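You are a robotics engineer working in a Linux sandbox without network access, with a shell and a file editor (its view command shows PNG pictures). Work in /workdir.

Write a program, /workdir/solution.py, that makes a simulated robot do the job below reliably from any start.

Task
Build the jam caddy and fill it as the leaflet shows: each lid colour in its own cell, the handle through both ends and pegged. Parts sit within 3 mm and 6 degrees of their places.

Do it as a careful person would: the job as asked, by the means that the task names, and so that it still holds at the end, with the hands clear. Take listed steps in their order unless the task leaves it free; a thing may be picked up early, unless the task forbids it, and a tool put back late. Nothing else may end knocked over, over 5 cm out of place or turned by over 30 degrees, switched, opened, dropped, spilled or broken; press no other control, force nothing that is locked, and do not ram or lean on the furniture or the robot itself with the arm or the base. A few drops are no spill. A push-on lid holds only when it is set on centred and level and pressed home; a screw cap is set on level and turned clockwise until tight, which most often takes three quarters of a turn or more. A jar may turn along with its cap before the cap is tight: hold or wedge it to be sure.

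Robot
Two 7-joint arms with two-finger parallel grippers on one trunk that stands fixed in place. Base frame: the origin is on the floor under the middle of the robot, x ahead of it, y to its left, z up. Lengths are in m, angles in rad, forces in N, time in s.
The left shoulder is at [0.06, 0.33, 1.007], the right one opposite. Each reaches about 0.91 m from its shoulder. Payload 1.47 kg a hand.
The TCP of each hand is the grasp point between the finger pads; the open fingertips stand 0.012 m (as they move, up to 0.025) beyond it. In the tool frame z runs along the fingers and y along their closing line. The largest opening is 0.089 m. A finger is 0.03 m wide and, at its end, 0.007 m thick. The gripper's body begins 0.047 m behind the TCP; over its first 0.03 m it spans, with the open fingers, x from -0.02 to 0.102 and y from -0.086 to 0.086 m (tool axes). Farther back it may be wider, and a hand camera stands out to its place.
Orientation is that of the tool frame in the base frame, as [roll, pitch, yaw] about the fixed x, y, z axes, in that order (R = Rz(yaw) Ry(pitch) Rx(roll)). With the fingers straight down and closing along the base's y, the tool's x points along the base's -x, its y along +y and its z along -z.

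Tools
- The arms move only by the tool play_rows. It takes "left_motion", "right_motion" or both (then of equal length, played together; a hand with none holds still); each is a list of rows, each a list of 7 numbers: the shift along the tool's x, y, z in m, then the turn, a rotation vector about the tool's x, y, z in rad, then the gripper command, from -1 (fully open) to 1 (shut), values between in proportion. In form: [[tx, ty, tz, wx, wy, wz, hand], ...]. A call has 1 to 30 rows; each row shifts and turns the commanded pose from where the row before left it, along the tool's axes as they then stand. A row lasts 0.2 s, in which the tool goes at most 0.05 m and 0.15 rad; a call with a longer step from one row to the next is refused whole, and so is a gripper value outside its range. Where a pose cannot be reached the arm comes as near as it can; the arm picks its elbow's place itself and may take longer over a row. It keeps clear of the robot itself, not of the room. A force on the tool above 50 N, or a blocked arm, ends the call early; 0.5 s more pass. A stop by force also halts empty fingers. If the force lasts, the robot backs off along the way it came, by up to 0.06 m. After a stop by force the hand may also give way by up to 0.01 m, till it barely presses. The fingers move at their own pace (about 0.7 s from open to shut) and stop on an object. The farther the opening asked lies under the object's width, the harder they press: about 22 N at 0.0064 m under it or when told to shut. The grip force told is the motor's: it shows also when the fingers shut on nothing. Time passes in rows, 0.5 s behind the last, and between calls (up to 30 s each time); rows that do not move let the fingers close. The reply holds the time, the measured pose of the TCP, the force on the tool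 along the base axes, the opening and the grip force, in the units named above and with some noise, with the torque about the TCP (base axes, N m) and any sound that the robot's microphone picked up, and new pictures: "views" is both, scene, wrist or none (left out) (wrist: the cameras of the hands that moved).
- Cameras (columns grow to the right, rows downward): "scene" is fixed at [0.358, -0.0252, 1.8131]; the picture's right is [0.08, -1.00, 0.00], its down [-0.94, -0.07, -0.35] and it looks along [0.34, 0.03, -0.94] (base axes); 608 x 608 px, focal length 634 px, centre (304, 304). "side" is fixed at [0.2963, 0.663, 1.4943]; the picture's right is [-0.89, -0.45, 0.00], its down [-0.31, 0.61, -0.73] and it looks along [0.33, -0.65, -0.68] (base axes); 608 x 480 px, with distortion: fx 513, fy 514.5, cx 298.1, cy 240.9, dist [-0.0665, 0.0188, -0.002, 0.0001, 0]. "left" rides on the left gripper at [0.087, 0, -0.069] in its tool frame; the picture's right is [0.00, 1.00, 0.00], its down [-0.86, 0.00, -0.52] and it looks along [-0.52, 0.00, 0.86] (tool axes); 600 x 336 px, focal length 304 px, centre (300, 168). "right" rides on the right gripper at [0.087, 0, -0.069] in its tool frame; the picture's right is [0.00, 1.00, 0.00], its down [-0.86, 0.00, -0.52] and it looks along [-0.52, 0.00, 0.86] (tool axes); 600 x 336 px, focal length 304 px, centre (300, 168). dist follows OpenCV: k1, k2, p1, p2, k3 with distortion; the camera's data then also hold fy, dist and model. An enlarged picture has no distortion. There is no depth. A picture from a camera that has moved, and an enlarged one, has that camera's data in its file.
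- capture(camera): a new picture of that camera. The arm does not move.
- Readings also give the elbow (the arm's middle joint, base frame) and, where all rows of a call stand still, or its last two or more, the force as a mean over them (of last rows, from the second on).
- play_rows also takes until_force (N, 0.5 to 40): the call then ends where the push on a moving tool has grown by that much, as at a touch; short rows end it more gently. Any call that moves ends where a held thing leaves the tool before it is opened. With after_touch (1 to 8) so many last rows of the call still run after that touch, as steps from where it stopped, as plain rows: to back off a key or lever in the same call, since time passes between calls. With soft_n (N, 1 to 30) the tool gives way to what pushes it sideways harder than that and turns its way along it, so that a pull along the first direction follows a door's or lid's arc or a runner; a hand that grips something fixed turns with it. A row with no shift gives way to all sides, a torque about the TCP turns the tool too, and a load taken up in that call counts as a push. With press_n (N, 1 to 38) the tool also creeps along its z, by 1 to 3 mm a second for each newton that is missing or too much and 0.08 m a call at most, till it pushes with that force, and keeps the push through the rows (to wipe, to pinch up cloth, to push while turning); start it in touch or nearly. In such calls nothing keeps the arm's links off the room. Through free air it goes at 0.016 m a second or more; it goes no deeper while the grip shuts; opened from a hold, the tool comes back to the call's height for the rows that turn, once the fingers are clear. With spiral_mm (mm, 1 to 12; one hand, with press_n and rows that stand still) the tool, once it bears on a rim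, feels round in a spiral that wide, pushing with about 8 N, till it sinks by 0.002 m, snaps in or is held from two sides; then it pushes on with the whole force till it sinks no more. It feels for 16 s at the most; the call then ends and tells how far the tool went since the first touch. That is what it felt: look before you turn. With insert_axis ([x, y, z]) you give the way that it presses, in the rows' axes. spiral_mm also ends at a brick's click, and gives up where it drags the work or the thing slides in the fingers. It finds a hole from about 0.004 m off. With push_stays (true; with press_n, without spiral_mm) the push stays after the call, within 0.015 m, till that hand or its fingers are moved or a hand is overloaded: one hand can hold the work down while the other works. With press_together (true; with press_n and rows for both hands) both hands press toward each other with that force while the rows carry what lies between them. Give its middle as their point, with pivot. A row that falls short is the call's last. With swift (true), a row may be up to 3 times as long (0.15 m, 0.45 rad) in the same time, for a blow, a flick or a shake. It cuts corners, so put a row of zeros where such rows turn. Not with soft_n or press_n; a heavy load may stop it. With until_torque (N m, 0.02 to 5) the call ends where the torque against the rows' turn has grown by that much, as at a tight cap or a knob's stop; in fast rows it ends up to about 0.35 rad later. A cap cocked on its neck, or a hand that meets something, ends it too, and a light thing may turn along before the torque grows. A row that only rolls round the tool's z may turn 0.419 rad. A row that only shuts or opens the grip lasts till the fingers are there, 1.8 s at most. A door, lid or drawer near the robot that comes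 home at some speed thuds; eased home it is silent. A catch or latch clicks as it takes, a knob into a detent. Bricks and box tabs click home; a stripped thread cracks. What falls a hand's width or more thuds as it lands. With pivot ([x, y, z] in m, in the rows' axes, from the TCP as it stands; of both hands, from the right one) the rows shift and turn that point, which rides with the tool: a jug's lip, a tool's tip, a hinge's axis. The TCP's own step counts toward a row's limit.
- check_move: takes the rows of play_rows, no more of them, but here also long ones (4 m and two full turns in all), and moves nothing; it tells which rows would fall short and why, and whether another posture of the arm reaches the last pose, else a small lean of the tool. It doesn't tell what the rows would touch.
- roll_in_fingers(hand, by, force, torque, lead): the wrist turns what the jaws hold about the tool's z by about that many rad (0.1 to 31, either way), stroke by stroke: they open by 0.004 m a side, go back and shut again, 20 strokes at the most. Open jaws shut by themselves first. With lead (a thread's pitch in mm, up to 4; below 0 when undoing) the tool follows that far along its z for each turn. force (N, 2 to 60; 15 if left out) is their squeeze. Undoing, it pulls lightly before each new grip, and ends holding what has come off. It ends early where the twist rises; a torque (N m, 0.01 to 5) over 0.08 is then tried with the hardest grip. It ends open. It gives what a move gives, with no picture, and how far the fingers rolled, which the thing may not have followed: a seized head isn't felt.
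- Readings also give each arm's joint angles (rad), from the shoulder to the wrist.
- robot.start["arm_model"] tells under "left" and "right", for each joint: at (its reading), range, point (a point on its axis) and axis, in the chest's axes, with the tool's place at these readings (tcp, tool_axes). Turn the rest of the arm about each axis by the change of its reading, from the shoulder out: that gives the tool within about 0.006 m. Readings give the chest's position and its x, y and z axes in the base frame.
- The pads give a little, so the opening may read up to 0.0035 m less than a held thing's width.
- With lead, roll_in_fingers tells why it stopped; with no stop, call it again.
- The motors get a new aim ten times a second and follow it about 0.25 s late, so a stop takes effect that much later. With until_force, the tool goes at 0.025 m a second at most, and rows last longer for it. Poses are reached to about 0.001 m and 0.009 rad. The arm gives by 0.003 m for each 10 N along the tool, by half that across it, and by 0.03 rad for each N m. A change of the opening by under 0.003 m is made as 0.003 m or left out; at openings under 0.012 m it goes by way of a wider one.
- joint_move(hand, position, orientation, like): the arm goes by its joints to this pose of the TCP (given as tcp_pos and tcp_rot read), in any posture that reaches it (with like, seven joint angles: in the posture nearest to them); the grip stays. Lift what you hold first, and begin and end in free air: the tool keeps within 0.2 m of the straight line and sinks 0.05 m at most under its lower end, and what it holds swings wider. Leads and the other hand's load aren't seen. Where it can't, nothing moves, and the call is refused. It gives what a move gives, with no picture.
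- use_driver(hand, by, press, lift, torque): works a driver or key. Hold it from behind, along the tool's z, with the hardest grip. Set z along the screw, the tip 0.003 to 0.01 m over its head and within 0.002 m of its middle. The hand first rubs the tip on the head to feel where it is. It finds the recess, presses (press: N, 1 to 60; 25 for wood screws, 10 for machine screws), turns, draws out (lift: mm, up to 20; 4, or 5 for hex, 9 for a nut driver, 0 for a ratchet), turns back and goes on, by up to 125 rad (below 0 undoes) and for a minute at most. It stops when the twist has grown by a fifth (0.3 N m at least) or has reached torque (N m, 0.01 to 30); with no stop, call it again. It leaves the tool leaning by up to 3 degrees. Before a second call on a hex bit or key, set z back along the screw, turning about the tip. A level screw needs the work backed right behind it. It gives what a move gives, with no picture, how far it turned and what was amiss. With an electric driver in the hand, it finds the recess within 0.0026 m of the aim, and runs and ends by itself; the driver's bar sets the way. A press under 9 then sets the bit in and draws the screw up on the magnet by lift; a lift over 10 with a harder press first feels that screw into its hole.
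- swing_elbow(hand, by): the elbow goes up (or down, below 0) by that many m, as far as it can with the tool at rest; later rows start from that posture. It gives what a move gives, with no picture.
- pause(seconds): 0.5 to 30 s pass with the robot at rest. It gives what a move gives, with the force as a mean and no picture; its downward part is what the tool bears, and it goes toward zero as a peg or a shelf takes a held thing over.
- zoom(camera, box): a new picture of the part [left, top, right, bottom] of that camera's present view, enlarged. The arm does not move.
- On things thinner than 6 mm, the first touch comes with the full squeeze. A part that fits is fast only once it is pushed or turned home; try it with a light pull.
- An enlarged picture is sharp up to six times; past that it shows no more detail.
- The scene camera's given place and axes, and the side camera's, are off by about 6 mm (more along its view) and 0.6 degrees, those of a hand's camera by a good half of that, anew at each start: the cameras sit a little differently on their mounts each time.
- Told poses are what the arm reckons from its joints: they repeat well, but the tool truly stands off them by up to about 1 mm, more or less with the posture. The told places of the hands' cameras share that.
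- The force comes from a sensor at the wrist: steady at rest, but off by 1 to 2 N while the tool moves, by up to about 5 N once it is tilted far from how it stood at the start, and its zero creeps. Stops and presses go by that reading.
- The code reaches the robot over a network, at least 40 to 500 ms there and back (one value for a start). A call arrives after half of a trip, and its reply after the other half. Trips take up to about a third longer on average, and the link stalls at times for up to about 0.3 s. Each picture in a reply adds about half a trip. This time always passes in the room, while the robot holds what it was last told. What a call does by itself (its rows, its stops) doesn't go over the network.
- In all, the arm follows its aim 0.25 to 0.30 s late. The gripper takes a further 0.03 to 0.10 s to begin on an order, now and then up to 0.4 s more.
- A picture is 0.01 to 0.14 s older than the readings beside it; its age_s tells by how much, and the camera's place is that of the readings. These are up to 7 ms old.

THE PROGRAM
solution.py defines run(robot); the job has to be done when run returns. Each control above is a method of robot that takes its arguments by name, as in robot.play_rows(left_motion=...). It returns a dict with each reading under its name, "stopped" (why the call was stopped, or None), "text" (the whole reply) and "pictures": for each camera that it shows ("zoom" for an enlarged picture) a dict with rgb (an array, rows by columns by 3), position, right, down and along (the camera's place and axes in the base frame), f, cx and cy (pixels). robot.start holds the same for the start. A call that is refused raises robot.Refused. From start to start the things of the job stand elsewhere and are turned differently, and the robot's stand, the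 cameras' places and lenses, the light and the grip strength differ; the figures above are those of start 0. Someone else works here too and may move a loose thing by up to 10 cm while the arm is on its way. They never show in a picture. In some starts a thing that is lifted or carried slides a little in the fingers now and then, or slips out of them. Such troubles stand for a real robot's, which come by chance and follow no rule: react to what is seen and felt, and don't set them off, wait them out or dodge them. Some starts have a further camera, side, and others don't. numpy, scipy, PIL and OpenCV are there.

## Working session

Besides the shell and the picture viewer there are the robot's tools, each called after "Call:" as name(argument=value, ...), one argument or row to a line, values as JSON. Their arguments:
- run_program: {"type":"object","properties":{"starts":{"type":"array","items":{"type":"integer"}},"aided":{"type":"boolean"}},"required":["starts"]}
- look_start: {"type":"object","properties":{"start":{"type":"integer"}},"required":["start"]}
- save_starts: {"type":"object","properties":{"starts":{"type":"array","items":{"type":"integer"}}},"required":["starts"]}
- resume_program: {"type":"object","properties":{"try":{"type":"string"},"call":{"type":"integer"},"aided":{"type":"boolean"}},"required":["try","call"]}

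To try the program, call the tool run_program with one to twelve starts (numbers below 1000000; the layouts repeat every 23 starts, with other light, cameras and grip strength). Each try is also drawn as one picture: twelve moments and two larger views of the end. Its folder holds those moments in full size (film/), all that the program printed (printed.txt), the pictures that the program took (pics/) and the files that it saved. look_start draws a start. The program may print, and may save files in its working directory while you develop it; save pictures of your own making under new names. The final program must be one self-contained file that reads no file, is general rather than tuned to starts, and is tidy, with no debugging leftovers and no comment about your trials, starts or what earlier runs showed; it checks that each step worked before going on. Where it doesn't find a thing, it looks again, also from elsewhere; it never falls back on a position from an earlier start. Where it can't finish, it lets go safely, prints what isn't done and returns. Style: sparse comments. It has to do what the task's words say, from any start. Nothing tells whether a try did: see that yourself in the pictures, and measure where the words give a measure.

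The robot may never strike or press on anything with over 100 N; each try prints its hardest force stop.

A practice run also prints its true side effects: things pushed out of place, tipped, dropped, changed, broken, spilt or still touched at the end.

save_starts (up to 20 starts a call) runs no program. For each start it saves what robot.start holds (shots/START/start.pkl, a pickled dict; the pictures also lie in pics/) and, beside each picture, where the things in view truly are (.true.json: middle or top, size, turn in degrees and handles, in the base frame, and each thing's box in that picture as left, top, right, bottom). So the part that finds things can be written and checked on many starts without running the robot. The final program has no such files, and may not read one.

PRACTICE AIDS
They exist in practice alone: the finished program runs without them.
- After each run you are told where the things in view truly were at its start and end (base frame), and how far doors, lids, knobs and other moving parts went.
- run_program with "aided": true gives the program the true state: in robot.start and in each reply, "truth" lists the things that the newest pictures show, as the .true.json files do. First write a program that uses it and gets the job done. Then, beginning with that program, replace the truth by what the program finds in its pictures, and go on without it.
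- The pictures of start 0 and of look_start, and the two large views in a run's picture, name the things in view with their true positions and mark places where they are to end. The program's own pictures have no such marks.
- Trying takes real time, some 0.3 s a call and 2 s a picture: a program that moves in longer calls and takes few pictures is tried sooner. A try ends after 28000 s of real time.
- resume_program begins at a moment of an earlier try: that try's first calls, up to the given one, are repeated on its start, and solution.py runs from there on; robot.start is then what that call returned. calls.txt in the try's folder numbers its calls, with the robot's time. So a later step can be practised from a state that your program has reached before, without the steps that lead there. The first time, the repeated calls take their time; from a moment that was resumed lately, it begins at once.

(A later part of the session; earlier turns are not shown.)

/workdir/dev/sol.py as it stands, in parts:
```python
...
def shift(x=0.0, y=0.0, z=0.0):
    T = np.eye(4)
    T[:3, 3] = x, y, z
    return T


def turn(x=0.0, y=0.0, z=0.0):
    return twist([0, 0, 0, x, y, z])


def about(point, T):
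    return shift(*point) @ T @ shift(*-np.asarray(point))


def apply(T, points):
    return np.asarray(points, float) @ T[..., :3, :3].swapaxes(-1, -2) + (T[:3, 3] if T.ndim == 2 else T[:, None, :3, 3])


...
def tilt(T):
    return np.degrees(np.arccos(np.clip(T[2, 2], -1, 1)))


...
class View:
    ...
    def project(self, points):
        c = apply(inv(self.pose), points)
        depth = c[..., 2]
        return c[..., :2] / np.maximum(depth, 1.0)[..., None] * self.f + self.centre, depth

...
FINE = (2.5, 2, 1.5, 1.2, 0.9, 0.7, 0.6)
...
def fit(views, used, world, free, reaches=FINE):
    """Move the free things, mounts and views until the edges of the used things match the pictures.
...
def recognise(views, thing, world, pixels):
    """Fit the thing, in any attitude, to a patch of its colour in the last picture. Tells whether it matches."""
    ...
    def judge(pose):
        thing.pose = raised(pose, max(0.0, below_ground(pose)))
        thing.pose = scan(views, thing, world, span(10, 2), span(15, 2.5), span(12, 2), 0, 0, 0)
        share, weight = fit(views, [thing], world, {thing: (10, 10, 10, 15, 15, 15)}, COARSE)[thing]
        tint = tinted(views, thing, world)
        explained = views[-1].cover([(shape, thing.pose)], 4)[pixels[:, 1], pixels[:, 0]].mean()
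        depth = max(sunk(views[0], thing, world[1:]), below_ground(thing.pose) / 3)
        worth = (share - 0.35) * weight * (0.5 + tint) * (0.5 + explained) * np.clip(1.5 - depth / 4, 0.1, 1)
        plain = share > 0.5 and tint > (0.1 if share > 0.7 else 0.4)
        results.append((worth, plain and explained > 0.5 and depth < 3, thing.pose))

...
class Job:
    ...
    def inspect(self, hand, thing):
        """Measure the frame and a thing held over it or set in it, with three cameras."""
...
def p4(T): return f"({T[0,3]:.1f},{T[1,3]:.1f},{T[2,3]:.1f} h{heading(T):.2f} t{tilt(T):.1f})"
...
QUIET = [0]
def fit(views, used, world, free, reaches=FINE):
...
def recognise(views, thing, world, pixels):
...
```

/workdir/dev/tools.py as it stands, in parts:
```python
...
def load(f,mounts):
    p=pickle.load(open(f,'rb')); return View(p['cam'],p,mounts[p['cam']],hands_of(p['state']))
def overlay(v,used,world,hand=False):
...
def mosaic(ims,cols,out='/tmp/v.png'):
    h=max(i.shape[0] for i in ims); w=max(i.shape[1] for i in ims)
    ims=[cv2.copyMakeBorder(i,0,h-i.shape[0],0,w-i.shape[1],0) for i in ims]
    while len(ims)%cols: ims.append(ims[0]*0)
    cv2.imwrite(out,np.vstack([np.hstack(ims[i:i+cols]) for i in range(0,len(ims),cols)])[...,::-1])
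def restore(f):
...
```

```bash
cd /workdir && grep -n -i "TROUBLE\|stop" runs/044_start219/log.txt | cut -c1-220 | head; sed -n '/slipped/,+60p' runs/044_start219/log.txt | cut -c1-190 | head -70; df -h /workdir | tail -1
```

```text
83:  #65 play_ l (596.8,265.5,927.3 h89.20 t160.1) w0.0 F[ 0.4  0.  -0.3] sp162 j7 -1.8 ey313  stopped in row 4 (left hand): the held thing left the tool; the commanded p 
84:TROUBLE the slat has slipped from the fingers
134:  #102 play_ l (550.2,210.5,765.1 h-88.85 t150.7) w49.5 F[-0.7  0.1  0.7] sp305 j7 3.0 ey239 6 stopped in row 1 (left hand): the force on the tool changed by as much as w 
154:TROUBLE the slat is not to be seen
241:  #197 play_ l (534.5,346.3,759.3 h-72.11 t168.0) w0.0 F[0.72 1.65 5.53] sp204 j7 1.9 ey316  stopped in row 1 (left hand): the force on the tool passed its limit at 50  
242:TROUBLE the left arm has met something
267:TROUBLE the slat is not to be seen
326:TROUBLE the slat is not to be seen
421:  #336 play_ r (684.2,-24.9,783.1 h-89.94 t160.1) w6.9 F[-0.5  0.   0.7] sp62 j7 -1.4 ey-241 6 stopped in row 4 (right hand): the force on the tool changed by as much as  
464:  #371 play_ l (566.0,-10.8,782.2 h90.01 t165.2) w6.9 F[ 0.  -0.4  0.5] sp148 j7 -1.1 ey260 6 stopped in row 4 (left hand): the force on the tool changed by as much as w 
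TROUBLE the slat has slipped from the fingers
clear_hands  [call 65, 293s]
  #66 play_ l (597.0,265.6,927.3 h89.31 t160.1) w20.1 F[ 0.24  0.23 -0.17] sp162 j7 -1.8 ey313   
  #67 play_ l (597.0,265.6,927.3 h89.31 t160.1) w20.1 F[ 0.25  0.24 -0.12] sp162 j7 -1.8 ey313 10  
  #68 play_ l (399.7,150.5,908.6 h90.22 t179.8) w20.1 F[ 0.3 -0.1 -0.2] sp308 j7 -1.1 ey336   
  #69 joint l (399.8,149.5,849.8 h90.10 t179.8) w20.1 F[ 0.  -0.3  0.1] sp328 j7 -1.1 ey319   
  #70 play_ l (400.1,149.8,849.8 h90.16 t179.9) w88.8 F[0.1  0.03 0.  ] sp327 j7 -1.1 ey318   
  #71 play_ r (532.3,-138.2,968.5 h61.96 t160.5) w88.8 F[ 0.17  0.45 -0.02] sp250 j7 2.3 ey-319   
  #72 play_ r (532.4,-138.2,968.5 h61.96 t160.5) w88.8 F[0.16 0.45 0.  ] sp250 j7 2.3 ey-319 10  
  #73 play_ r (409.6,-148.7,911.5 h-103.39 t178.8) w88.8 F[-0.2  0.3  0.2] sp294 j7 -0.8 ey-328   
  #74 play_ r (401.1,-149.3,907.6 h-90.22 t179.7) w88.8 F[0.1 0.3 0. ] sp307 j7 -1.1 ey-333   
  #75 joint r (400.4,-149.9,850.0 h-89.82 t179.9) w88.8 F[0.3 0.2 0.1] sp327 j7 -1.1 ey-318   
  #76 play_ r (400.0,-150.2,849.8 h-89.82 t179.9) w88.8 F[ 0.04  0.36 -0.01] sp327 j7 -1.1 ey-318   
check_frame  [call 76, 313s]
draw_frame_near  [call 77, 314s]
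set_in slat [call 77, 314s]
recover slat [call 77, 314s]
 sight28 slat r0 True 0.99 0.96 (645.4,279.3,731.0 h-1.06 t0.0) moved 0.0
 sight28 long divider r0 True 0.95 0.76 (703.1,277.8,730.9 h-1.00 t0.0) moved 0.1
 sight28 short divider r0 True 0.98 0.97 (760.7,201.4,731.1 h-1.05 t0.0) moved 0.1
 sight28 short divider r0 True 0.92 0.89 (763.8,346.9,731.0 h-1.08 t0.0) moved 0.1
 sight26 purple jar r0 True 0.87 0.92 (669.9,-232.9,730.7 h-2.61 t0.0) moved 0.3
 sight26 orange jar r0 True 0.73 0.92 (581.3,-400.8,730.8 h-2.52 t0.0) moved 0.1
 sight26 red jar r0 True 0.79 0.92 (668.0,-317.6,730.8 h-0.30 t0.0) moved 0.5
 sight26 yellow jar r0 True 0.60 0.89 (584.7,-231.0,730.8 h-2.90 t0.0) moved 0.3
 sight26 blue jar r0 True 0.82 0.97 (666.4,-402.8,730.7 h-2.64 t0.0) moved 0.2
 sight26 green jar r0 True 0.85 0.88 (583.1,-316.2,730.7 h-2.09 t0.0) moved 0.4
 sight26 handle r0 True 0.97 0.99 (748.3,-313.9,740.9 h-1.20 t0.0) moved 0.0
 sight28 peg r0 True 0.96 0.98 (592.3,139.6,732.0 h-2.00 t0.0) moved 0.0
 sight28 peg r0 True 0.96 0.98 (662.4,138.1,732.0 h-2.00 t0.0) moved 0.1
locate slat [call 80, 320s]
  #84 play_ l (561.5,354.5,913.2 h89.85 t138.1) w88.8 F[ 0.6  0.1 -0.3] sp175 j7 -2.3 ey341   
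  #86 play_ l (566.2,253.4,908.3 h99.67 t179.5) w88.8 F[0.  0.  0.1] sp189 j7 -1.3 ey284   
  #88 play_ l (541.4,285.1,911.9 h179.74 t160.1) w88.8 F[ 0.5 -0.3 -0.1] sp302 j7 0.2 ey340   
  #90 play_ l (563.6,293.7,910.3 h-105.01 t169.8) w88.8 F[ 0.1  0.3 -0.2] sp202 j7 1.5 ey295   
  #92 play_ l (399.8,150.7,908.6 h89.70 t179.5) w88.8 F[ 0.5  0.8 -0.2] sp306 j7 -1.0 ey357   
  #93 joint l (399.9,149.9,850.3 h89.76 t179.9) w88.8 F[-0.1  0.1 -0.2] sp327 j7 -1.1 ey319   
  truth [([0.563, 0.283, 0.741], -89.0, 113, [0.731, 0.75]), ([0.646, 0.278, 0.748], -91.0, 0, [0.731, 0.765])]
 carve35 slat scene 4989px -> True middle [563. 283. 740.] h1 t67
   found  slat (546.9,282.4,733.4 h0.86 t67.0)
choose slat [call 93, 370s]
   -> left 34.0 (552.0,210.7,762.4 h-89.03 t150.5) slant False held [ 66.62 -17.    36.07 -73.72  61.86  61.86]
  #94 play_ r (519.3,-140.0,962.5 h82.09 t162.6) w88.8 F[-0.2  0.2  0. ] sp242 j7 1.8 ey-318   
  #95 play_ r (532.3,-138.9,968.0 h62.11 t160.4) w88.8 F[-0.1  0.6  0. ] sp250 j7 2.2 ey-318   
  #96 play_ l (512.7,209.3,919.2 h-95.09 t151.7) w88.8 F[ 0.4 -0.1 -0.2] sp332 j7 2.2 ey301   
  #97 play_ l (516.5,210.9,828.2 h-88.77 t150.4) w88.8 F[0.4 0.1 0.2] sp341 j7 3.0 ey330   
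 sight36 slat r30 True 0.99 0.98 (547.2,282.2,733.7 h0.74 t67.0) moved 0.5
  #99 play_ l (516.2,211.4,828.3 h-88.64 t150.5) w49.5 F[ 0.43 -0.04 -0.01] sp341 j7 3.0 ey330   
  #100 play_ l (536.2,210.9,793.8 h-88.68 t150.8) w49.5 F[ 0.2 -0.3 -0.3] sp321 j7 3.0 ey287   
 sight37 slat r0 True 0.99 0.98 (547.9,281.9,733.1 h0.81 t67.4) moved 1.5
  #102 play_ l (550.2,210.5,765.1 h-88.85 t150.7) w49.5 F[-0.7  0.1  0.7] sp305 j7 3.0 ey239 6 stopped in row 1 (left hand): the force on the tool changed by as much as w 
  #103 play_ l (550.8,211.0,765.9 h-89.00 t150.7) w0.0 F[-1.64 -0.02  1.78] sp305 j7 3.0 ey239   
  #104 play_ l (549.9,211.0,764.9 h-88.82 t150.6) w49.2 F[ 0.35 -0.14  1.73] sp306 j7 3.1 ey237   
  #105 play_ l (515.3,210.1,831.4 h-88.95 t150.5) w49.2 F[-0.1 -0.1  0. ] sp342 j7 2.9 ey294   
choose slat [call 105, 420s]
   -> left 34.0 (557.7,210.2,761.7 h-89.17 t159.9) slant False held [ 66.62 -17.    36.07 -73.72  61.86  61.86]
  #106 play_ l (535.6,210.5,833.2 h-88.75 t160.1) w49.2 F[0.2 0.  0.2] sp286 j7 2.3 ey277   
 sight38 slat r30 True 0.61 0.92 (540.8,283.9,732.7 h2.17 t67.4) moved 9.6
  #108 play_ l (535.2,210.8,833.2 h-88.77 t160.0) w49.2 F[0.2  0.05 0.21] sp286 j7 2.3 ey277   
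  #109 play_ l (541.3,211.8,795.3 h-87.36 t160.1) w49.2 F[ 0.2 -0.3  0.1] sp283 j7 2.3 ey256   
 sight39 slat r0 True 0.49 0.92 (540.6,283.9,732.6 h1.44 t67.4) moved 1.5
/dev/vda        252G   14G   68G  18% /
```

View /workdir/runs/044_start219/film.png

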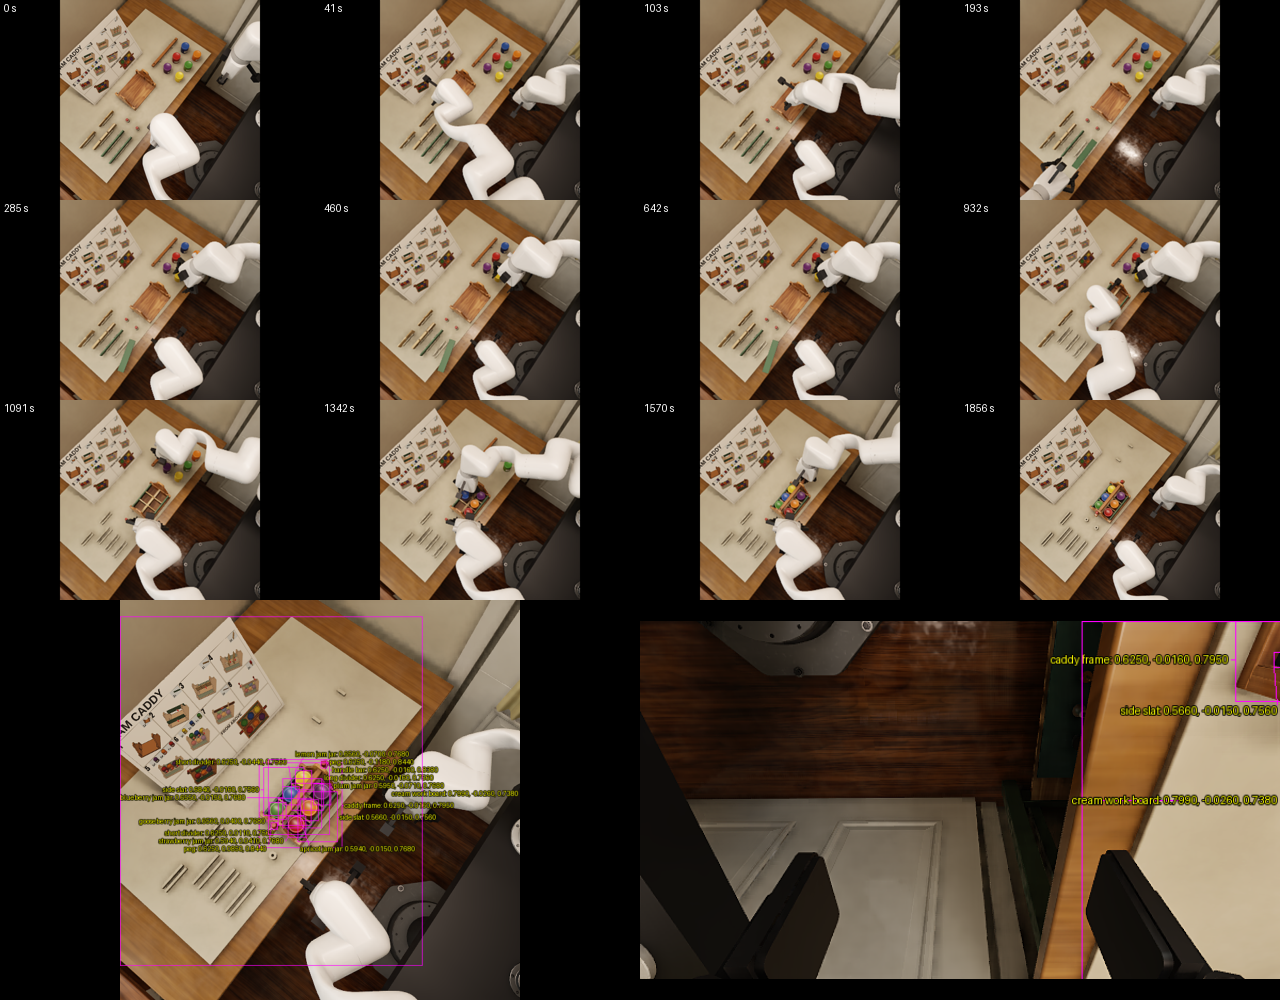

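```bash
cd /workdir && sed -n '144,400p' runs/044_start219/log.txt | grep -v "play_ r\|joint\|sight2[0-9]\|sight[0-9]* .* jar\|sight[0-9]* \(handle\|peg\|long\|short\)" | cut -c1-170 | grep -v "play_ l.*w88.8" | head -130
```

```text
 sight39 slat r0 True 0.49 0.92 (540.6,283.9,732.6 h1.44 t67.4) moved 1.5
  #111 play_ l (551.5,211.9,762.1 h-87.48 t160.1) w49.2 F[0.1 0.2 0.3] sp272 j7 2.3 ey238 6  
  #112 play_ l (551.9,211.4,763.1 h-87.54 t160.2) w0.0 F[-3.22 -0.26  3.55] sp272 j7 2.3 ey239   
  #113 play_ l (551.6,212.2,761.8 h-87.59 t160.3) w49.2 F[-0.38 -0.17  1.26] sp271 j7 2.3 ey238   
  #114 play_ l (529.1,211.3,833.0 h-87.59 t160.3) w49.2 F[-0.3  0.   0.3] sp290 j7 2.3 ey279   
choose slat [call 114, 439s]
   -> left 34.0 (546.6,212.2,761.2 h-88.55 t150.8) slant False held [ 66.62 -17.    36.07 -73.72  61.86  61.86]
  #115 play_ l (511.3,210.8,827.8 h-88.35 t151.1) w49.2 F[ 0.4 -0.3  0.2] sp342 j7 2.9 ey295   
 sight40 slat r30 False 0.34 0.73 (540.6,283.9,732.6 h1.44 t67.4) moved 0.0
 sight40 slat r130 False 0.34 0.73 (540.6,283.9,732.6 h1.44 t67.4) moved 0.0
TROUBLE the slat is not to be seen
clear_hands  [call 116, 444s]
  #117 play_ l (511.0,210.7,827.5 h-88.49 t150.7) w57.3 F[-0.03 -0.08  0.14] sp343 j7 2.9 ey294   
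  #118 play_ l (511.4,211.0,919.8 h-88.49 t150.7) w57.3 F[ 0.2 -0.4  0. ] sp326 j7 2.6 ey343 10  
  #119 play_ l (510.9,210.9,980.0 h-88.49 t150.7) w57.3 F[-0.2  0.1 -0.2] sp303 j7 2.5 ey369 10  
check_frame  [call 129, 483s]
 settle frame 0.93 0.67 d[ 4.31  0.52  0.   -0.    0.   -0.43]
draw_frame_near  [call 130, 484s]
set_in slat [call 130, 484s]
recover slat [call 130, 484s]
 sight44 slat r0 True 0.98 0.27 (645.4,278.4,731.0 h-1.58 t0.0) moved 1.2
locate slat [call 133, 490s]
  truth [([0.55, 0.283, 0.734], -72.0, 90, [0.731, 0.738]), ([0.652, 0.279, 0.748], -92.0, 0, [0.731, 0.765])]
 carve51 slat scene 4904px -> True middle [550. 283. 737.] h18 t76
   found  slat (565.8,287.9,732.5 h17.77 t76.1)
locate long divider [call 146, 538s]
  #160 swing l (399.7,150.2,908.0 h89.99 t180.0) w88.8 F[ 0.   0.3 -0.2] sp307 j7 -0.9 ey386   
  truth [([0.71, 0.277, 0.748], -92.0, 0, [0.731, 0.765])]
 carve58 long divider scene 2358px -> True middle [710. 277. 749.] h-1 t1
   found  long divider (709.1,277.2,731.5 h-1.41 t1.3)
locate peg [call 161, 599s]
  #174 swing r (399.8,-150.5,908.0 h-89.87 t179.8) w88.8 F[-0.1  0.3 -0.1] sp307 j7 -0.9 ey-381   
  truth [([0.598, 0.14, 0.752], -92.0, 0, [0.732, 0.772]), ([0.668, 0.138, 0.752], -92.0, 0, [0.732, 0.772])]
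 carve65 peg scene 570px -> False middle [ 680. -328.  782.] h-116 t36
  #185 swing l (399.5,150.3,907.8 h89.87 t179.8) w88.8 F[-0.2  0.3 -0.3] sp306 j7 -0.9 ey369   
  truth [([0.598, 0.14, 0.752], -92.0, 0, [0.732, 0.772]), ([0.668, 0.138, 0.752], -92.0, 0, [0.732, 0.772])]
 carve69 peg scene 150px -> True middle [668. 138. 751.] h3 t1
   found  peg (667.4,137.4,731.0 h3.21 t0.7)
choose slat [call 186, 714s]
   -> left 34.0 (533.9,344.9,758.1 h-72.39 t167.4) slant False held [-66.72  17.    12.56  64.26 -76.58  76.58]
 sight70 slat r30 True 0.96 0.99 (566.0,288.3,731.7 h17.79 t76.4) moved 1.1
  #193 play_ l (545.5,347.7,832.9 h-72.33 t167.4) w50.1 F[ 0.13  0.34 -0.27] sp183 j7 1.9 ey319   
  #194 play_ l (539.1,347.2,792.4 h-72.31 t167.4) w50.1 F[ 0.1  0.6 -0.1] sp195 j7 1.9 ey318   
 sight71 slat r0 True 0.99 0.98 (565.7,288.5,730.9 h17.97 t76.5) moved 1.0
  #196 play_ l (534.7,346.4,759.5 h-72.26 t167.6) w50.1 F[0.2 1.2 3.6] sp202 j7 1.9 ey316 6  
  #197 play_ l (534.5,346.3,759.3 h-72.11 t168.0) w0.0 F[0.72 1.65 5.53] sp204 j7 1.9 ey316  stopped in row 1 (left hand): the force on the tool passed its limit at 50  
TROUBLE the left arm has met something
clear_hands  [call 197, 769s]
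  #198 play_ l (534.9,346.4,759.9 h-72.07 t168.1) w20.1 F[0.3  0.5  0.14] sp205 j7 1.9 ey316   
  #199 play_ l (534.6,346.0,911.9 h-72.13 t168.1) w20.1 F[ 0.   0.6 -0.8] sp177 j7 1.9 ey322 10  
  #200 play_ l (452.5,226.9,909.4 h167.61 t175.0) w20.1 F[ 0.1  0.4 -0.3] sp302 j7 0.1 ey331   
  #201 play_ l (399.9,149.9,908.7 h89.82 t179.7) w20.1 F[-0.3  0.2  0. ] sp307 j7 -1.1 ey337   
  #203 play_ l (400.2,150.1,850.4 h89.87 t179.9) w88.5 F[-0.2   0.43 -0.01] sp327 j7 -1.1 ey319   
check_frame  [call 209, 818s]
draw_frame_near  [call 210, 820s]
set_in slat [call 210, 820s]
choose slat [call 210, 820s]
choose_anyhow slat [call 210, 820s]
   -> left 34.2 (577.1,199.7,754.3 h107.97 t180.0) slant False held [-87.92 -16.53  23.39 -78.71  79.92  63.27]
  #213 play_ l (576.2,200.7,828.6 h108.09 t179.9) w88.5 F[-0.1  0.8 -0.2] sp187 j7 -1.1 ey280   
 sight73 slat r30 False 0.17 0.84 (565.7,288.5,730.9 h17.97 t76.5) moved 0.0
 sight73 slat r130 False 0.17 0.84 (565.7,288.5,730.9 h17.97 t76.5) moved 0.0
TROUBLE the slat is not to be seen
clear_hands  [call 214, 848s]
  #215 play_ l (576.2,200.4,829.1 h108.09 t180.0) w88.5 F[-0.2   0.39 -0.18] sp188 j7 -1.1 ey280   
  #216 play_ l (576.6,200.1,908.9 h108.09 t180.0) w88.5 F[-0.3  0.3 -0.4] sp169 j7 -1.0 ey291 10  
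  #217 play_ l (401.1,149.3,908.4 h90.27 t179.9) w88.5 F[-0.1  0.4 -0.6] sp306 j7 -1.1 ey333   
  #219 play_ l (400.1,150.2,849.8 h90.27 t179.9) w88.5 F[-0.17  0.2  -0.22] sp327 j7 -1.1 ey318   
check_frame  [call 225, 878s]
draw_frame_near  [call 226, 880s]
set_in slat [call 226, 880s]
recover slat [call 226, 880s]
 sight77 slat r0 True 0.98 0.26 (645.4,278.7,731.0 h-1.58 t0.0) moved 0.2
locate slat [call 229, 885s]
  #233 play_ l (536.2,348.2,913.0 h89.84 t137.9) w88.5 F[ 0.4  0.3 -0.4] sp201 j7 -2.3 ey339   
  #235 play_ l (540.6,247.2,908.2 h99.61 t179.6) w88.5 F[-0.3  0.1 -0.2] sp213 j7 -1.3 ey302   
  #237 play_ l (515.9,280.3,911.5 h179.52 t159.8) w88.5 F[-0.1 -0.5 -0.1] sp327 j7 0.3 ey348   
  #239 play_ l (537.2,289.2,911.1 h-105.32 t169.8) w88.5 F[-0.2  0.   0. ] sp227 j7 1.6 ey313   
  #241 play_ l (399.4,150.2,907.4 h89.59 t179.7) w88.5 F[-0.1 -0.2 -0.3] sp307 j7 -1.0 ey348   
  truth [([0.539, 0.279, 0.733], -64.0, 98, [0.722, 0.745]), ([0.652, 0.279, 0.748], -92.0, 0, [0.731, 0.765])]
 carve84 slat scene 4913px -> True middle [539. 279. 736.] h26 t82
   found  slat (523.7,271.4,733.6 h25.83 t81.8)
choose slat [call 242, 929s]
   -> left 34.0 (565.7,215.2,766.9 h-63.33 t170.8) slant False held [ 66.62 -17.    36.07 -73.72  61.86  61.86]
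  #245 play_ l (551.0,208.7,909.9 h-70.36 t171.3) w88.5 F[-0.4  0.  -0.3] sp213 j7 2.3 ey303   
  #246 play_ l (556.1,210.6,840.5 h-63.22 t170.9) w88.5 F[ 0.1  0.1 -0.2] sp220 j7 2.5 ey290   
 sight85 slat r30 True 0.81 0.98 (523.0,271.9,732.6 h25.52 t82.1) moved 2.7
  #248 play_ l (556.3,210.4,840.9 h-63.23 t170.8) w50.4 F[ 0.    0.11 -0.1 ] sp220 j7 2.5 ey290   
  #249 play_ l (560.7,213.1,800.3 h-63.80 t170.7) w50.4 F[-0.1  0.   0. ] sp220 j7 2.5 ey283   
 sight86 slat r0 True 0.93 0.98 (523.1,271.8,732.0 h25.53 t82.3) moved 1.3
  #251 play_ l (565.8,215.5,765.4 h-63.80 t170.7) w50.4 F[ 0.2 -0.2 -0.2] sp218 j7 2.5 ey276 6  
  #252 play_ l (565.6,215.6,765.4 h-63.80 t170.7) w0.0 F[ 0.   -0.04  0.04] sp218 j7 2.5 ey276   
  #253 play_ l (565.6,215.6,765.9 h-63.80 t170.7) w50.7 F[-0.18  0.15  0.56] sp218 j7 2.5 ey276   
  #254 play_ l (555.6,210.1,839.9 h-63.92 t170.7) w50.7 F[ 0.1  0.1 -0.3] sp220 j7 2.5 ey289   
choose slat [call 254, 981s]
   -> left 34.0 (536.3,275.8,758.2 h-63.86 t170.6) slant False held [ -0.05 -17.    24.32 -73.72  61.86  61.86]
  #255 play_ l (527.5,271.5,833.6 h-63.57 t170.5) w50.7 F[-0.2 -0.1 -0.5] sp260 j7 2.4 ey307   
 sight87 slat r30 False 0.13 0.83 (523.1,271.8,732.0 h25.53 t82.3) moved 0.0
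 sight87 slat r130 False 0.13 0.83 (523.1,271.8,732.0 h25.53 t82.3) moved 0.0
TROUBLE the slat is not to be seen
clear_hands  [call 256, 986s]
  #257 play_ l (527.7,271.0,832.7 h-63.86 t170.5) w58.8 F[ 0.05  0.12 -0.24] sp261 j7 2.4 ey307   
  #258 play_ l (527.3,271.1,909.4 h-63.84 t170.6) w58.8 F[ 0.1  0.  -0.3] sp241 j7 2.3 ey317 10  
  #259 play_ l (527.3,271.2,979.6 h-63.84 t170.6) w58.8 F[ 0.2  0.1 -0.3] sp212 j7 2.3 ey323 10  
check_frame  [call 268, 1026s]
draw_frame_near  [call 269, 1027s]
set_in slat [call 269, 1027s]
recover slat [call 269, 1027s]
 sight91 slat r0 True 0.98 0.25 (645.4,278.7,731.0 h-1.58 t0.0) moved 0.0
locate slat [call 272, 1032s]
  truth [([0.532, 0.274, 0.732], -70.0, 98, [0.722, 0.743]), ([0.652, 0.279, 0.748], -92.0, 0, [0.731, 0.765])]
 carve98 slat scene 4873px -> True middle [531. 274. 733.] h20 t81
   found  slat (515.2,267.8,730.5 h19.94 t81.5)
choose slat [call 285, 1074s]
   -> left 34.0 (507.6,334.2,751.9 h-69.83 t172.7) slant False held [-66.72 -17.    12.56 -73.72  61.86  61.86]
 sight99 slat r30 True 0.99 0.99 (513.9,272.0,730.0 h20.00 t81.5) moved 4.6
  #291 play_ l (503.1,332.6,826.6 h-69.71 t172.7) w49.5 F[-0.04  0.22 -0.15] sp280 j7 2.1 ey328   
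  #292 play_ l (505.2,338.2,787.9 h-69.72 t172.4) w49.5 F[ 0.3 -0.3  0. ] sp282 j7 2.2 ey328   
 sight100 slat r0 True 0.98 0.98 (513.8,272.0,729.9 h19.90 t81.5) moved 0.3
  #294 play_ l (506.8,338.8,752.8 h-69.72 t172.4) w49.5 F[ 0.1 -0.2 -0.1] sp281 j7 2.2 ey327 6  
  #295 play_ l (506.4,338.7,752.9 h-69.72 t172.4) w33.9 F[-0.02 -0.17 -0.04] sp282 j7 2.2 ey327   
  #296 play_ l (506.6,338.1,777.1 h-69.71 t172.4) w33.9 F[-0.2 -0.2 -0.4] sp281 j7 2.2 ey328 12  
  #297 play_ l (506.4,338.7,827.1 h-69.71 t172.4) w33.9 F[-0.3  0.1 -0.9] sp276 j7 2.1 ey328   
hand_over left slat [call 297, 1127s]
  #301 play_ l (653.6,9.3,941.2 h-146.19 t136.6) w33.9 F[ 0.3 -0.2 -0.3] sp123 j7 0.4 ey308   
 settle slat 0.91 0.99 d[-1.22  4.17  1.43 -0.12  4.66  0.19]
  #311 play_ l (653.4,9.2,941.0 h-146.12 t136.6) w45.9 F[ 0.53 -0.22 -0.35] sp124 j7 0.4 ey307   
  #312 play_ l (644.4,69.4,1005.3 h-146.12 t136.6) w45.9 F[ 0.1 -0.4 -0.3] sp129 j7 0.3 ey326   
  #313 play_ l (399.2,150.0,907.2 h90.10 t180.0) w45.9 F[ 0.  -0.3 -0.4] sp307 j7 -1.2 ey307   
```

```bash
cd /workdir && cat dev/tools.py | head -90; sed -n 1,80p dev/t42.py; grep -n "carve\|def " src/9_dev.py | head -60
```

```text
import sys,pickle; sys.path.insert(0,'/workdir/dev')
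from sol import *
np.set_printoptions(precision=2,suppress=True,linewidth=170)
def hands_of(st):
    out={}
    for h in ('left','right'):
        T=shift(*np.array(st[h+'_tcp_pos'])*1000); T[:3,:3]=Rotation.from_euler('xyz',st[h+'_tcp_rot']).as_matrix()
        out[h]=(T,st[h+'_width']*1000)
    return out
def load(f,mounts):
    p=pickle.load(open(f,'rb')); return View(p['cam'],p,mounts[p['cam']],hands_of(p['state']))
def overlay(v,used,world,hand=False):
    im=v.rgb.copy()
    if hand:
        for s,T in v.hand_shapes():
            for o in v.outlines(s,T): cv2.polylines(im,[o.astype(np.int32)],True,(0,255,255),1)
    for t in used:
        k,X,uv,n,sc,w=v.edges(t,world)
        if len(k)==0: continue
        off,c=v.nearest_edge(uv,n,np.maximum(.7*sc,1.5))
        for a,o,cc,s in zip(uv,off,c,sc):
            cv2.circle(im,(int(a[0]*16),int(a[1]*16)),10,(0,255,0) if abs(o/s)<max(.4,.6/s) and cc>.05 else (255,0,255),-1,cv2.LINE_AA,4)
    return im
def mosaic(ims,cols,out='/tmp/v.png'):
    h=max(i.shape[0] for i in ims); w=max(i.shape[1] for i in ims)
    ims=[cv2.copyMakeBorder(i,0,h-i.shape[0],0,w-i.shape[1],0) for i in ims]
    while len(ims)%cols: ims.append(ims[0]*0)
    cv2.imwrite(out,np.vstack([np.hstack(ims[i:i+cols]) for i in range(0,len(ims),cols)])[...,::-1])
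def restore(f):
    d=pickle.load(open(f,'rb')); mounts={}; views=[]
    for s in d['views']:
        m=mounts.setdefault(s['camera'],Mount()); m.pose=s['mount']; T=s['told']
        p=dict(rgb=cv2.imdecode(s['rgb'],1),position=T[:3,3]/1000,right=T[:3,0],down=T[:3,1],along=T[:3,2],f=s['f'],cx=s['centre'][0]+.5,cy=s['centre'][1]+.5)
        v=View(s['camera'],p,m,s['hands'],LENS(s['cream'])); v.nudge=s['nudge']; views.append(v)
    W=[Thing(k,p,c,HOLDERS[h[0]] if h else None,par) for k,p,c,par,h in d['world']]
    for t in W:
        if isinstance(t.parent,int): t.parent=W[t.parent]
    used=[W[i] for i in d.get('used',[])]
    free={(W[k] if a=='thing' else views[k] if a=='view' else mounts[k]):s for (a,k),s in d.get('free',[])}
    return views,used,W,free,d.get('reaches')
class FakeRobot:
    def __init__(s,n): s.start=pickle.load(open(f'/workdir/shots/{n}/start.pkl','rb'))
def job_from(f,start=0):
    V,U,W,free,re=restore(f); job=Job(FakeRobot(start)); job.world=W
    job.frame=[t for t in W if t.kind=='frame'][0]; job.board=W[0]
    for h,(T,o) in V[0].hands.items(): H=job.rig.hands[h]; H.pose=H.aim=T; H.opening=o
    return job,V,U,W
from t41 import *
import sol; sol.QUIET[0]=9; recognise=sol._recognise
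from multiprocessing import Pool
def one(i):
    V,t,W,ref,p,tr=load_case(i); S=min(strays(V[-1],t,W,ref),key=lambda s:norm(s[1]-p)); t0=time.time()
    t.pose=t.pose@shift(0,0,300)
    import inspect
    ok=recognise(V,t,W,S[3])
    sh,n=fit(V,[t],W,{},FINE[-1:])[t]; tint=np.concatenate([v.tint(t,W) for v in V]).mean()
    pickle.dump(t.pose,open(f'/tmp/pose{i}.pkl','wb'))
    return f'{i} {t.name[:8]} {ok} sh{sh:.2f} ti{tint:.2f} err{(apply(t.pose,t.shape.middle)-p).round()} h{wrap(heading(t.pose)-tr[0]-90,180):.0f} t{tilt(t.pose):.0f}/{tr[1]} gap{min(gap(t.shape,t.pose,o.shape,V[0].place(o)) for o in W):.0f} {time.time()-t0:.0f}s'
with Pool(2) as P:
    for r in P.imap(one,list(map(int,sys.argv[1:])) or range(len(C))): print(r,flush=True)
9:def log(*a): print(*a, file=LOG)
10:def p4(T): return f"({T[0,3]:.1f},{T[1,3]:.1f},{T[2,3]:.1f} h{heading(T):.2f} t{tilt(T):.1f})"
12:def call(self, name, **k):
23:def look(self, *a, **k):
26:def strip(v):
28:def dump(name, views, world, **more):
34:def fit(views, used, world, free, reaches=FINE):
44:def settle(views, thing, world, starts, spread):
52:def sight(view, thing, world, reach=0):
57:def search(views, thing, world):
61:def register(views, frame, world):
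69:def recognise(views, thing, world, pixels):
73:    n = max(v.id for v in views); dump(f"carve{n:03d}", views, world + [thing], used=[len(world)], pixels=pixels)
77:    log(f" carve{n} {thing.name} {views[-1].camera} {len(pixels)}px -> {ok} middle {apply(thing.pose, thing.shape.middle).round()} h{heading(thing.pose):.0f} t{tilt(thing.pose):.0f}"); return ok
78:def traced(name):
80:    def g(self, *a, **k):
92:def tinit(self, *a): log("TROUBLE", *a); Exception.__init__(self, *a)
95:def insist(self, step, *a):
106:def init(self, robot):
116:def play(self, steps, guard=None):
131:def call2(self, name, **k):
137:def insist2(self, step, *a):
149:def run2(self):
157:def find2(self):
164:def review2(self, peg):
172:            def again(p):
183:def insist3(self, step, *a):
201:def LENS(c): return types.SimpleNamespace(usual=c, cream=c)
202:def _views(d, rig):
209:def revive(self, run, name):
220:    def add(name, base, goal):
239:def init2(self, robot):
244:        def __getattr__(s, k): return start | {k: v for k, v in robot.start.items() if k != "pictures"} if k == "start" else getattr(robot, k)
251:def seat4(self, hand, thing, goal):
255:        def once(*a):
261:def centre4(self, hand, jar):
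264:def set_in4(self, thing):
271:def review5(self, thing):
281:def truth_of(word, near):
285:def release6(self, hand, parent, slant=False):
289:    def state():
297:def fetch7(self, thing):
```

```bash
cd /workdir/dev && cat > t96.py <<'E'
from tools import *
import sol; sol.QUIET[0]=9
f='/workdir/runs/044_start219/carve051.pkl'
V,U,W,free,re=restore(f); t=U[0]; d=pickle.load(open(f,'rb'))
print(sol.p4(t.pose), fit(V,[t],W,{},FINE[-1:])[t])
ims=[]
def crop(v,im):
    uv=v.project(apply(t.pose,t.shape.corners))[0]; c=uv.mean(0)
    M=np.array([[2,0,320-2*c[0]],[0,2,200-2*c[1]]]); return cv2.warpAffine(im,M,(640,400),flags=cv2.INTER_CUBIC)
ims+=[crop(v,overlay(v,[t],W)) for v in V[:4]]
mid=apply(t.pose,t.shape.middle)
P=t.pose
for a in (14,):
    t.pose=shift(0,0,-3)@P@about(t.shape.middle,turn(y=a*np.sign(-P[2,0]*P[2,2]) if 0 else a))
    if abs(tilt(t.pose)-90)>5: t.pose=shift(0,0,-3)@P@about(t.shape.middle,turn(y=-a))
    print(sol.p4(t.pose), fit(V,[t],W,{t:(10,10,10,15,15,15)},FINE)[t], sol.p4(t.pose))
mosaic(ims,2)
E
python t96.py
```

```text
(540.6,283.9,732.6 h1.44 t67.4) (np.float64(0.07202201548158099), np.float64(1015.2634559672906))
(542.6,284.0,726.0 h1.44 t53.4) (np.float64(0.9424047393971985), np.float64(639.4350288425444)) (533.7,277.6,735.1 h17.70 t89.9)
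```

View /tmp/v.png

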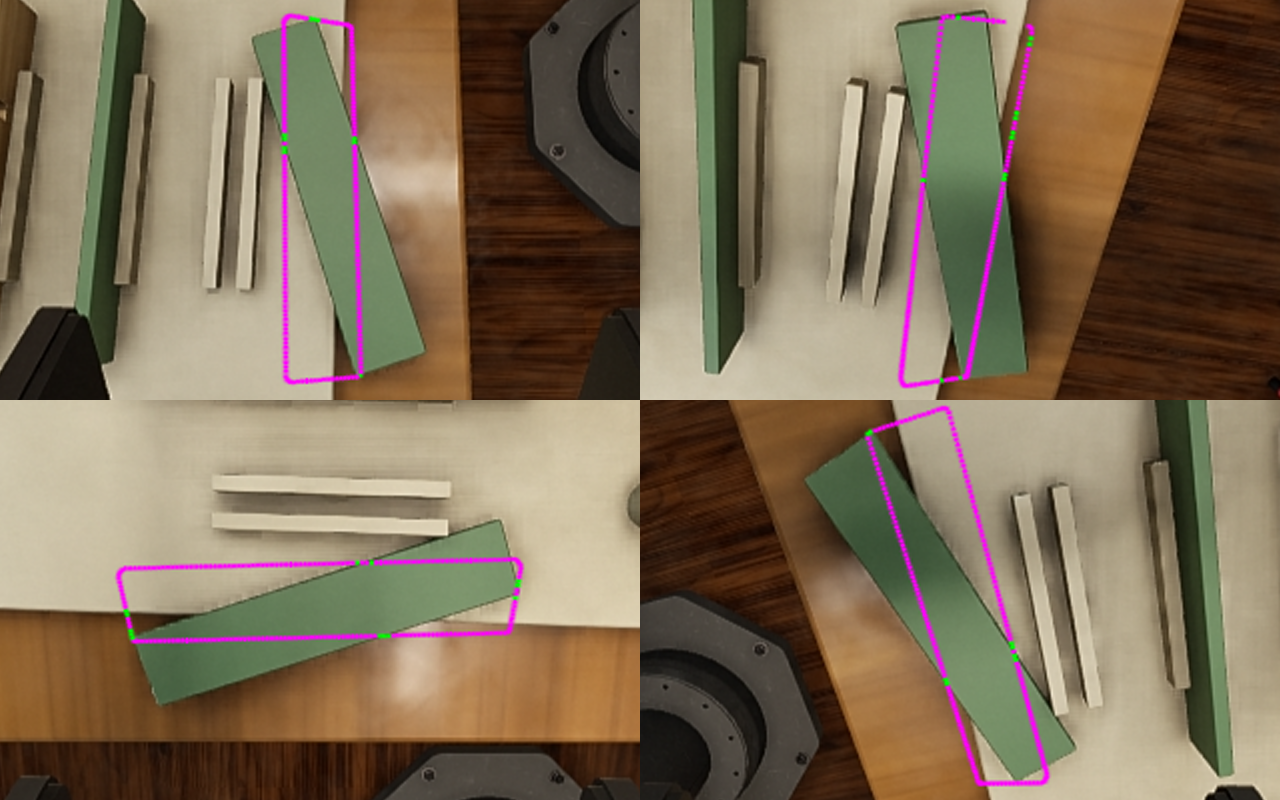

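```bash
cd /workdir/dev && cat > t97.py <<'E'
from tools import *
import sol,inspect; sol.QUIET[0]=9
src=inspect.getsource(sol._recognise).replace("results.append((worth,","print(f'{worth:.0f} sh{share:.2f} w{weight:.0f} ti{tint:.2f} ex{explained:.2f} d{depth:.1f}',p4(thing.pose)); results.append((worth,")
exec(src,sol.__dict__)
V,U,W,free,re=restore(sys.argv[1]); t=U[0]; d=pickle.load(open(sys.argv[1],'rb'))
print(sol.recognise(V,t,W[:-1],d['pixels']), sol.p4(t.pose))
ims=[]
def crop(v,im):
    uv=v.project(apply(t.pose,t.shape.corners))[0]; c=uv.mean(0)
    M=np.array([[2,0,320-2*c[0]],[0,2,200-2*c[1]]]); return cv2.warpAffine(im,M,(640,400),flags=cv2.INTER_CUBIC)
mosaic([crop(v,overlay(v,[t],W)) for v in V[:4]],2)
E
python t97.py /workdir/runs/044_start219/carve051.pkl
```

```text
-60 sh0.27 w961 ti0.30 ex0.47 d-8.8 (533.0,283.5,756.5 h17.91 t4.2)
224 sh0.45 w1027 ti0.99 ex1.00 d-1.4 (535.8,278.3,735.0 h17.81 t40.1)
867 sh0.95 w643 ti1.00 ex1.00 d-0.5 (533.7,277.6,735.1 h17.70 t89.9)
866 sh0.95 w647 ti1.00 ex1.00 d-0.5 (533.7,277.6,735.2 h17.69 t90.2)
851 sh0.95 w628 ti1.00 ex1.00 d-0.5 (533.7,277.6,735.1 h17.72 t89.8)
842 sh0.95 w621 ti1.00 ex1.00 d-0.5 (533.7,277.6,735.1 h17.73 t90.0)
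868 sh0.94 w650 ti1.00 ex1.00 d-0.4 (533.7,277.6,735.3 h17.69 t90.7)
865 sh0.94 w651 ti1.00 ex1.00 d-0.4 (533.7,277.6,735.3 h17.69 t90.9)
1146 sh0.90 w920 ti1.00 ex1.00 d0.0 (534.3,278.0,740.7 h17.78 t103.9)
1141 sh0.91 w915 ti1.00 ex1.00 d0.0 (534.4,278.0,740.7 h17.78 t104.1)
1129 sh0.91 w905 ti1.00 ex1.00 d0.0 (534.4,278.0,740.7 h17.78 t104.1)
-289 sh0.12 w868 ti0.62 ex0.77 d0.6 (547.8,281.9,736.7 h17.20 t97.7)
864 sh0.94 w651 ti1.00 ex1.00 d-0.4 (566.1,287.9,734.8 h17.69 t89.2)
866 sh0.94 w648 ti1.00 ex1.00 d-0.4 (566.1,287.9,734.8 h17.69 t89.2)
864 sh0.94 w651 ti1.00 ex1.00 d-0.4 (566.1,287.9,734.8 h17.69 t89.1)
True (565.8,287.9,732.5 h17.78 t76.1)
```

```bash
cd /workdir && cp -r src keep/src_044 && cat dev/t41.py | head -40; cat dev/cases.py | head -40; cat dev/ed.py; ls runs/*/carve*.pkl | wc -l; sed -n 60,135p src/9_dev.py
```

```text
from cases import *
import time,copy
C=pickle.load(open('cases.pkl','rb'))
def load_case(i):
    run,n,name,p,tr=C[i]; V,U,W,_,_=restore(f'/workdir/runs/{run}/carve{n:03d}.pkl'); v=V[-1]
    ref=copy.copy(v); ref.rgb=reference(run,v); return V,U[0],W[:-1],ref,p,tr
if __name__=='__main__':
  for i in (map(int,sys.argv[1:]) if sys.argv[1:] else range(len(C))):
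    V,t,W,ref,p,tr=load_case(i); S=sorted(strays(V[-1],t,W,ref),key=lambda s:-s[0])
    out=f'{i} {t.name[:8]} '+' '.join(f'{a:.0f}@{norm((q-p)[:2]):.0f}' for a,q,_,_ in S[:4])
    if S:
        b=carve(V,t,W,S[0][1],S[0][3]); out+=f' | body {len(b)} {(b.mean(0)-p).round() if len(b) else ""}'
    print(out)
from tools import *
import glob,re,json,os
def pic(f,mount):
    p=json.load(open(f[:-4]+'.json')); p['rgb']=cv2.imread(f)[...,::-1].copy(); return View('scene',p,mount,{})
def reference(run,v):
    """composite of halves and frame zoom, warped to v"""
    Z=sorted(glob.glob(f'/workdir/runs/{run}/pics/*_zoom.png')); S=sorted(glob.glob(f'/workdir/runs/{run}/pics/*_scene.png'))
    first=[z for z in Z if json.load(open(z[:-4]+'.json'))['position']==json.load(open(Z[0][:-4]+'.json'))['position']]
    k=7 if run.endswith('start9') else 4
    out=np.zeros_like(v.rgb)
    for f in [S[1]]+first[k-4:k-2]+[first[k-1]]:
        r=pic(f,v.mount); s=v.f/r.f; M=np.array([[s,0,v.centre[0]-s*r.centre[0]],[0,s,v.centre[1]-s*r.centre[1]]])
        im=cv2.warpAffine(r.rgb,M,v.rgb.shape[1::-1],flags=cv2.INTER_CUBIC); m=cv2.erode(cv2.warpAffine(np.ones(r.rgb.shape[:2],np.uint8),M,v.rgb.shape[1::-1],flags=cv2.INTER_NEAREST),np.ones((7,7),np.uint8))>0
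        out[m]=im[m]
    return out
def cases(pat='017'):
    for d in sorted(glob.glob(f'/workdir/runs/{pat}_start*')):
        run=d.split('/')[-1]; L=open(d+'/log.txt').read().split('\n'); seen={}
        for i,l in enumerate(L):
            m=re.match(r' carve(\d+) (.*) at \[(.*?)\]',l)
            if m and L[i-1].startswith('  truth ['):
                T=eval(L[i-1][8:]); c=np.array(m[3].split(),float)
                for t in T:
                    p=np.array(t[0])*1000
                    if p[2]>700 and norm(p[:2]-c[:2])<125:
                        key=(m[2],tuple(p.round(-1)))
                        if key not in seen or norm(p[:2]-c[:2])<seen[key][0]-30: seen[key]=(norm(p[:2]-c[:2]),run,int(m[1]),m[2],p,t[1:])
        for v in seen.values():
            V,U,W,_,_=restore(f'/workdir/runs/{v[1]}/carve{v[2]:03d}.pkl')
            if not any(o.name==v[3] and o is not U[0] and norm(apply(V[0].place(o),o.shape.middle)-v[4])<12 for o in W): yield v[1:]
if __name__=='__main__':
    C=list(cases(*sys.argv[1:])); pickle.dump(C,open('/workdir/dev/cases.pkl','wb'))
    for i,c in enumerate(C): print(i,*c)
def sub(f,*pairs):
    f='/workdir/src/'+f; s=open(f).read()
    for a,b in pairs:
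        assert s.count(a)==1,(f,a,s.count(a))
        s=s.replace(a,b)
    open(f,'w').write(s)
def between(f,a,b,new):
    f='/workdir/src/'+f; s=open(f).read(); i=s.index(a); j=s.index(b,i); open(f,'w').write(s[:i]+new+s[j:])
560
_register = register
def register(views, frame, world):
    if TXT: dump(f"register{views[0].id:03d}", views, world, used=[world.index(frame)])
    QUIET[0] += 1
    try: ok = _register(views, frame, world); r = _fit(views, [frame], world, {}, (0.6,))[frame]
    finally: QUIET[0] -= 1
    if TXT: log(f" register {ok} {r[0]:.2f}/{r[1]:.0f} mount {untwist(views[0].mount.pose)} frame {p4(frame.pose)}")
    return ok
_recognise = recognise
def recognise(views, thing, world, pixels):
    key = {"red": "strawb", "orange": "apricot", "purple": "plum", "green": "goose", "blue": "blueb", "yellow": "lemon"}.get(thing.colour, thing.kind)
    T = N.get("truth") or []
    log("  truth", [(t.get("centre"), t.get("yaw"), t.get("tilt"), t.get("foot_top_z")) for t in (T.get("things", T) if isinstance(T, dict) else T) if key in t["name"]])
    n = max(v.id for v in views); dump(f"carve{n:03d}", views, world + [thing], used=[len(world)], pixels=pixels)
    QUIET[0] += 1
    try: ok = _recognise(views, thing, world, pixels)
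    finally: QUIET[0] -= 1
    log(f" carve{n} {thing.name} {views[-1].camera} {len(pixels)}px -> {ok} middle {apply(thing.pose, thing.shape.middle).round()} h{heading(thing.pose):.0f} t{tilt(thing.pose):.0f}"); return ok
def traced(name):
    f = getattr(Job, name)
    def g(self, *a, **k):
        log(f"{name} {' '.join(x.name if isinstance(x, Thing) else x.side for x in a if isinstance(x, (Thing, Hand)))} [call {N['call']}, {time.time() - N['t0']:.0f}s]")
        r = f(self, *a, **k)
        if name.startswith("choose") and r: log("   ->", r[0].side, round(r[1], 1), p4(r[2]), "slant", r[3], "held", untwist(r[4]))
        if name in ("set_in", "review"): log("   => ", a[0].name, p4(a[0].pose), f"misfit {self.misfit(a[0])[0]:.1f}")
        if name == "locate": log("   found ", a[0].name, p4(a[0].pose))
        if name == "line_up": log("   lined", untwist(inv(a[2]()) @ self.place(a[1])))
        if name == "ease": log("   eased", r)
        return r
    setattr(Job, name, g)
for n in "survey find_parts draw_frame_near calibrate calibrate_scene seat release set_in choose choose_anyhow thread take_end sink_peg review line_up ease locate recover hand_over clear_hands check_frame set_down finish".split():
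    traced(n)
def tinit(self, *a): log("TROUBLE", *a); Exception.__init__(self, *a)
Trouble.__init__ = tinit
_insist = Job.insist
def insist(self, step, *a):
    try: return _insist(self, step, *a)
    except Exception:
        log(traceback.format_exc()[-900:]); dump("end", [self.rig.look(c) for c in ("scene", "left", "right")], self.world); raise
Job.insist = insist


# ---- injected drops (recovery practice)
import os, json, glob
PLAN = {}
_init = Job.__init__
def init(self, robot):
    _init(self, robot); N["job"] = self; N["truth0"] = robot.start.get("truth")
    if os.path.exists("/workdir/dev/drops.json") and not sys.modules.get("tools"):
        D = json.load(open("/workdir/dev/drops.json")); key = np.round(robot.start["left_tcp_pos"], 3)
        n = min(D["keys"], key=lambda k: norm(np.array(D["keys"][k]) - np.r_[robot.start["left_tcp_pos"], robot.start["right_tcp_pos"]]))
        PLAN.update(D["plans"].get(n, {})); log("PLAN", n, PLAN)
    if os.path.exists("/workdir/dev/options.json") and not sys.modules.get("tools"):
        PLAN.update(json.load(open("/workdir/dev/options.json"))); log("OPTIONS", PLAN)
Job.__init__ = init
_play = Hand.play
def play(self, steps, guard=None):
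    job = N["job"]; t = self.load
    i = str(job.parts.index(t)) if t in job.parts else None
    if i in PLAN.get("drop", {}) and not guard and np.abs(steps).max() > 0:
        left = PLAN["drop"][i]
        if left >= len(steps): PLAN["drop"][i] = left - len(steps)
        else:
            del PLAN["drop"][i]; wide = float(np.clip(1 - 2 * (self.opening + 10) / OPEN, -1, 1))
            rows = [[*map(float, s[:3] / 1000), *map(float, np.radians(s[3:])), self.command if k < left else wide] for k, s in enumerate(list(steps[:left + 2]) + [np.zeros(6)])]
            self.rig.call("play_rows", **{f"{self.side}_motion": rows[-30:]}); self.command = wide
            self.aim, self.load = self.pose, None
            log("DROP", t.name, p4(job.place(t))); raise Trouble(f"the {t.name} has slipped from the fingers")
    return _play(self, steps, guard)
Hand.play = play
_call2 = Rig.call
def call2(self, name, **k):
    r = _call2(self, name, **k)
    if r.get("truth"): N["truth"] = r["truth"]
    return r
Rig.call = call2
```

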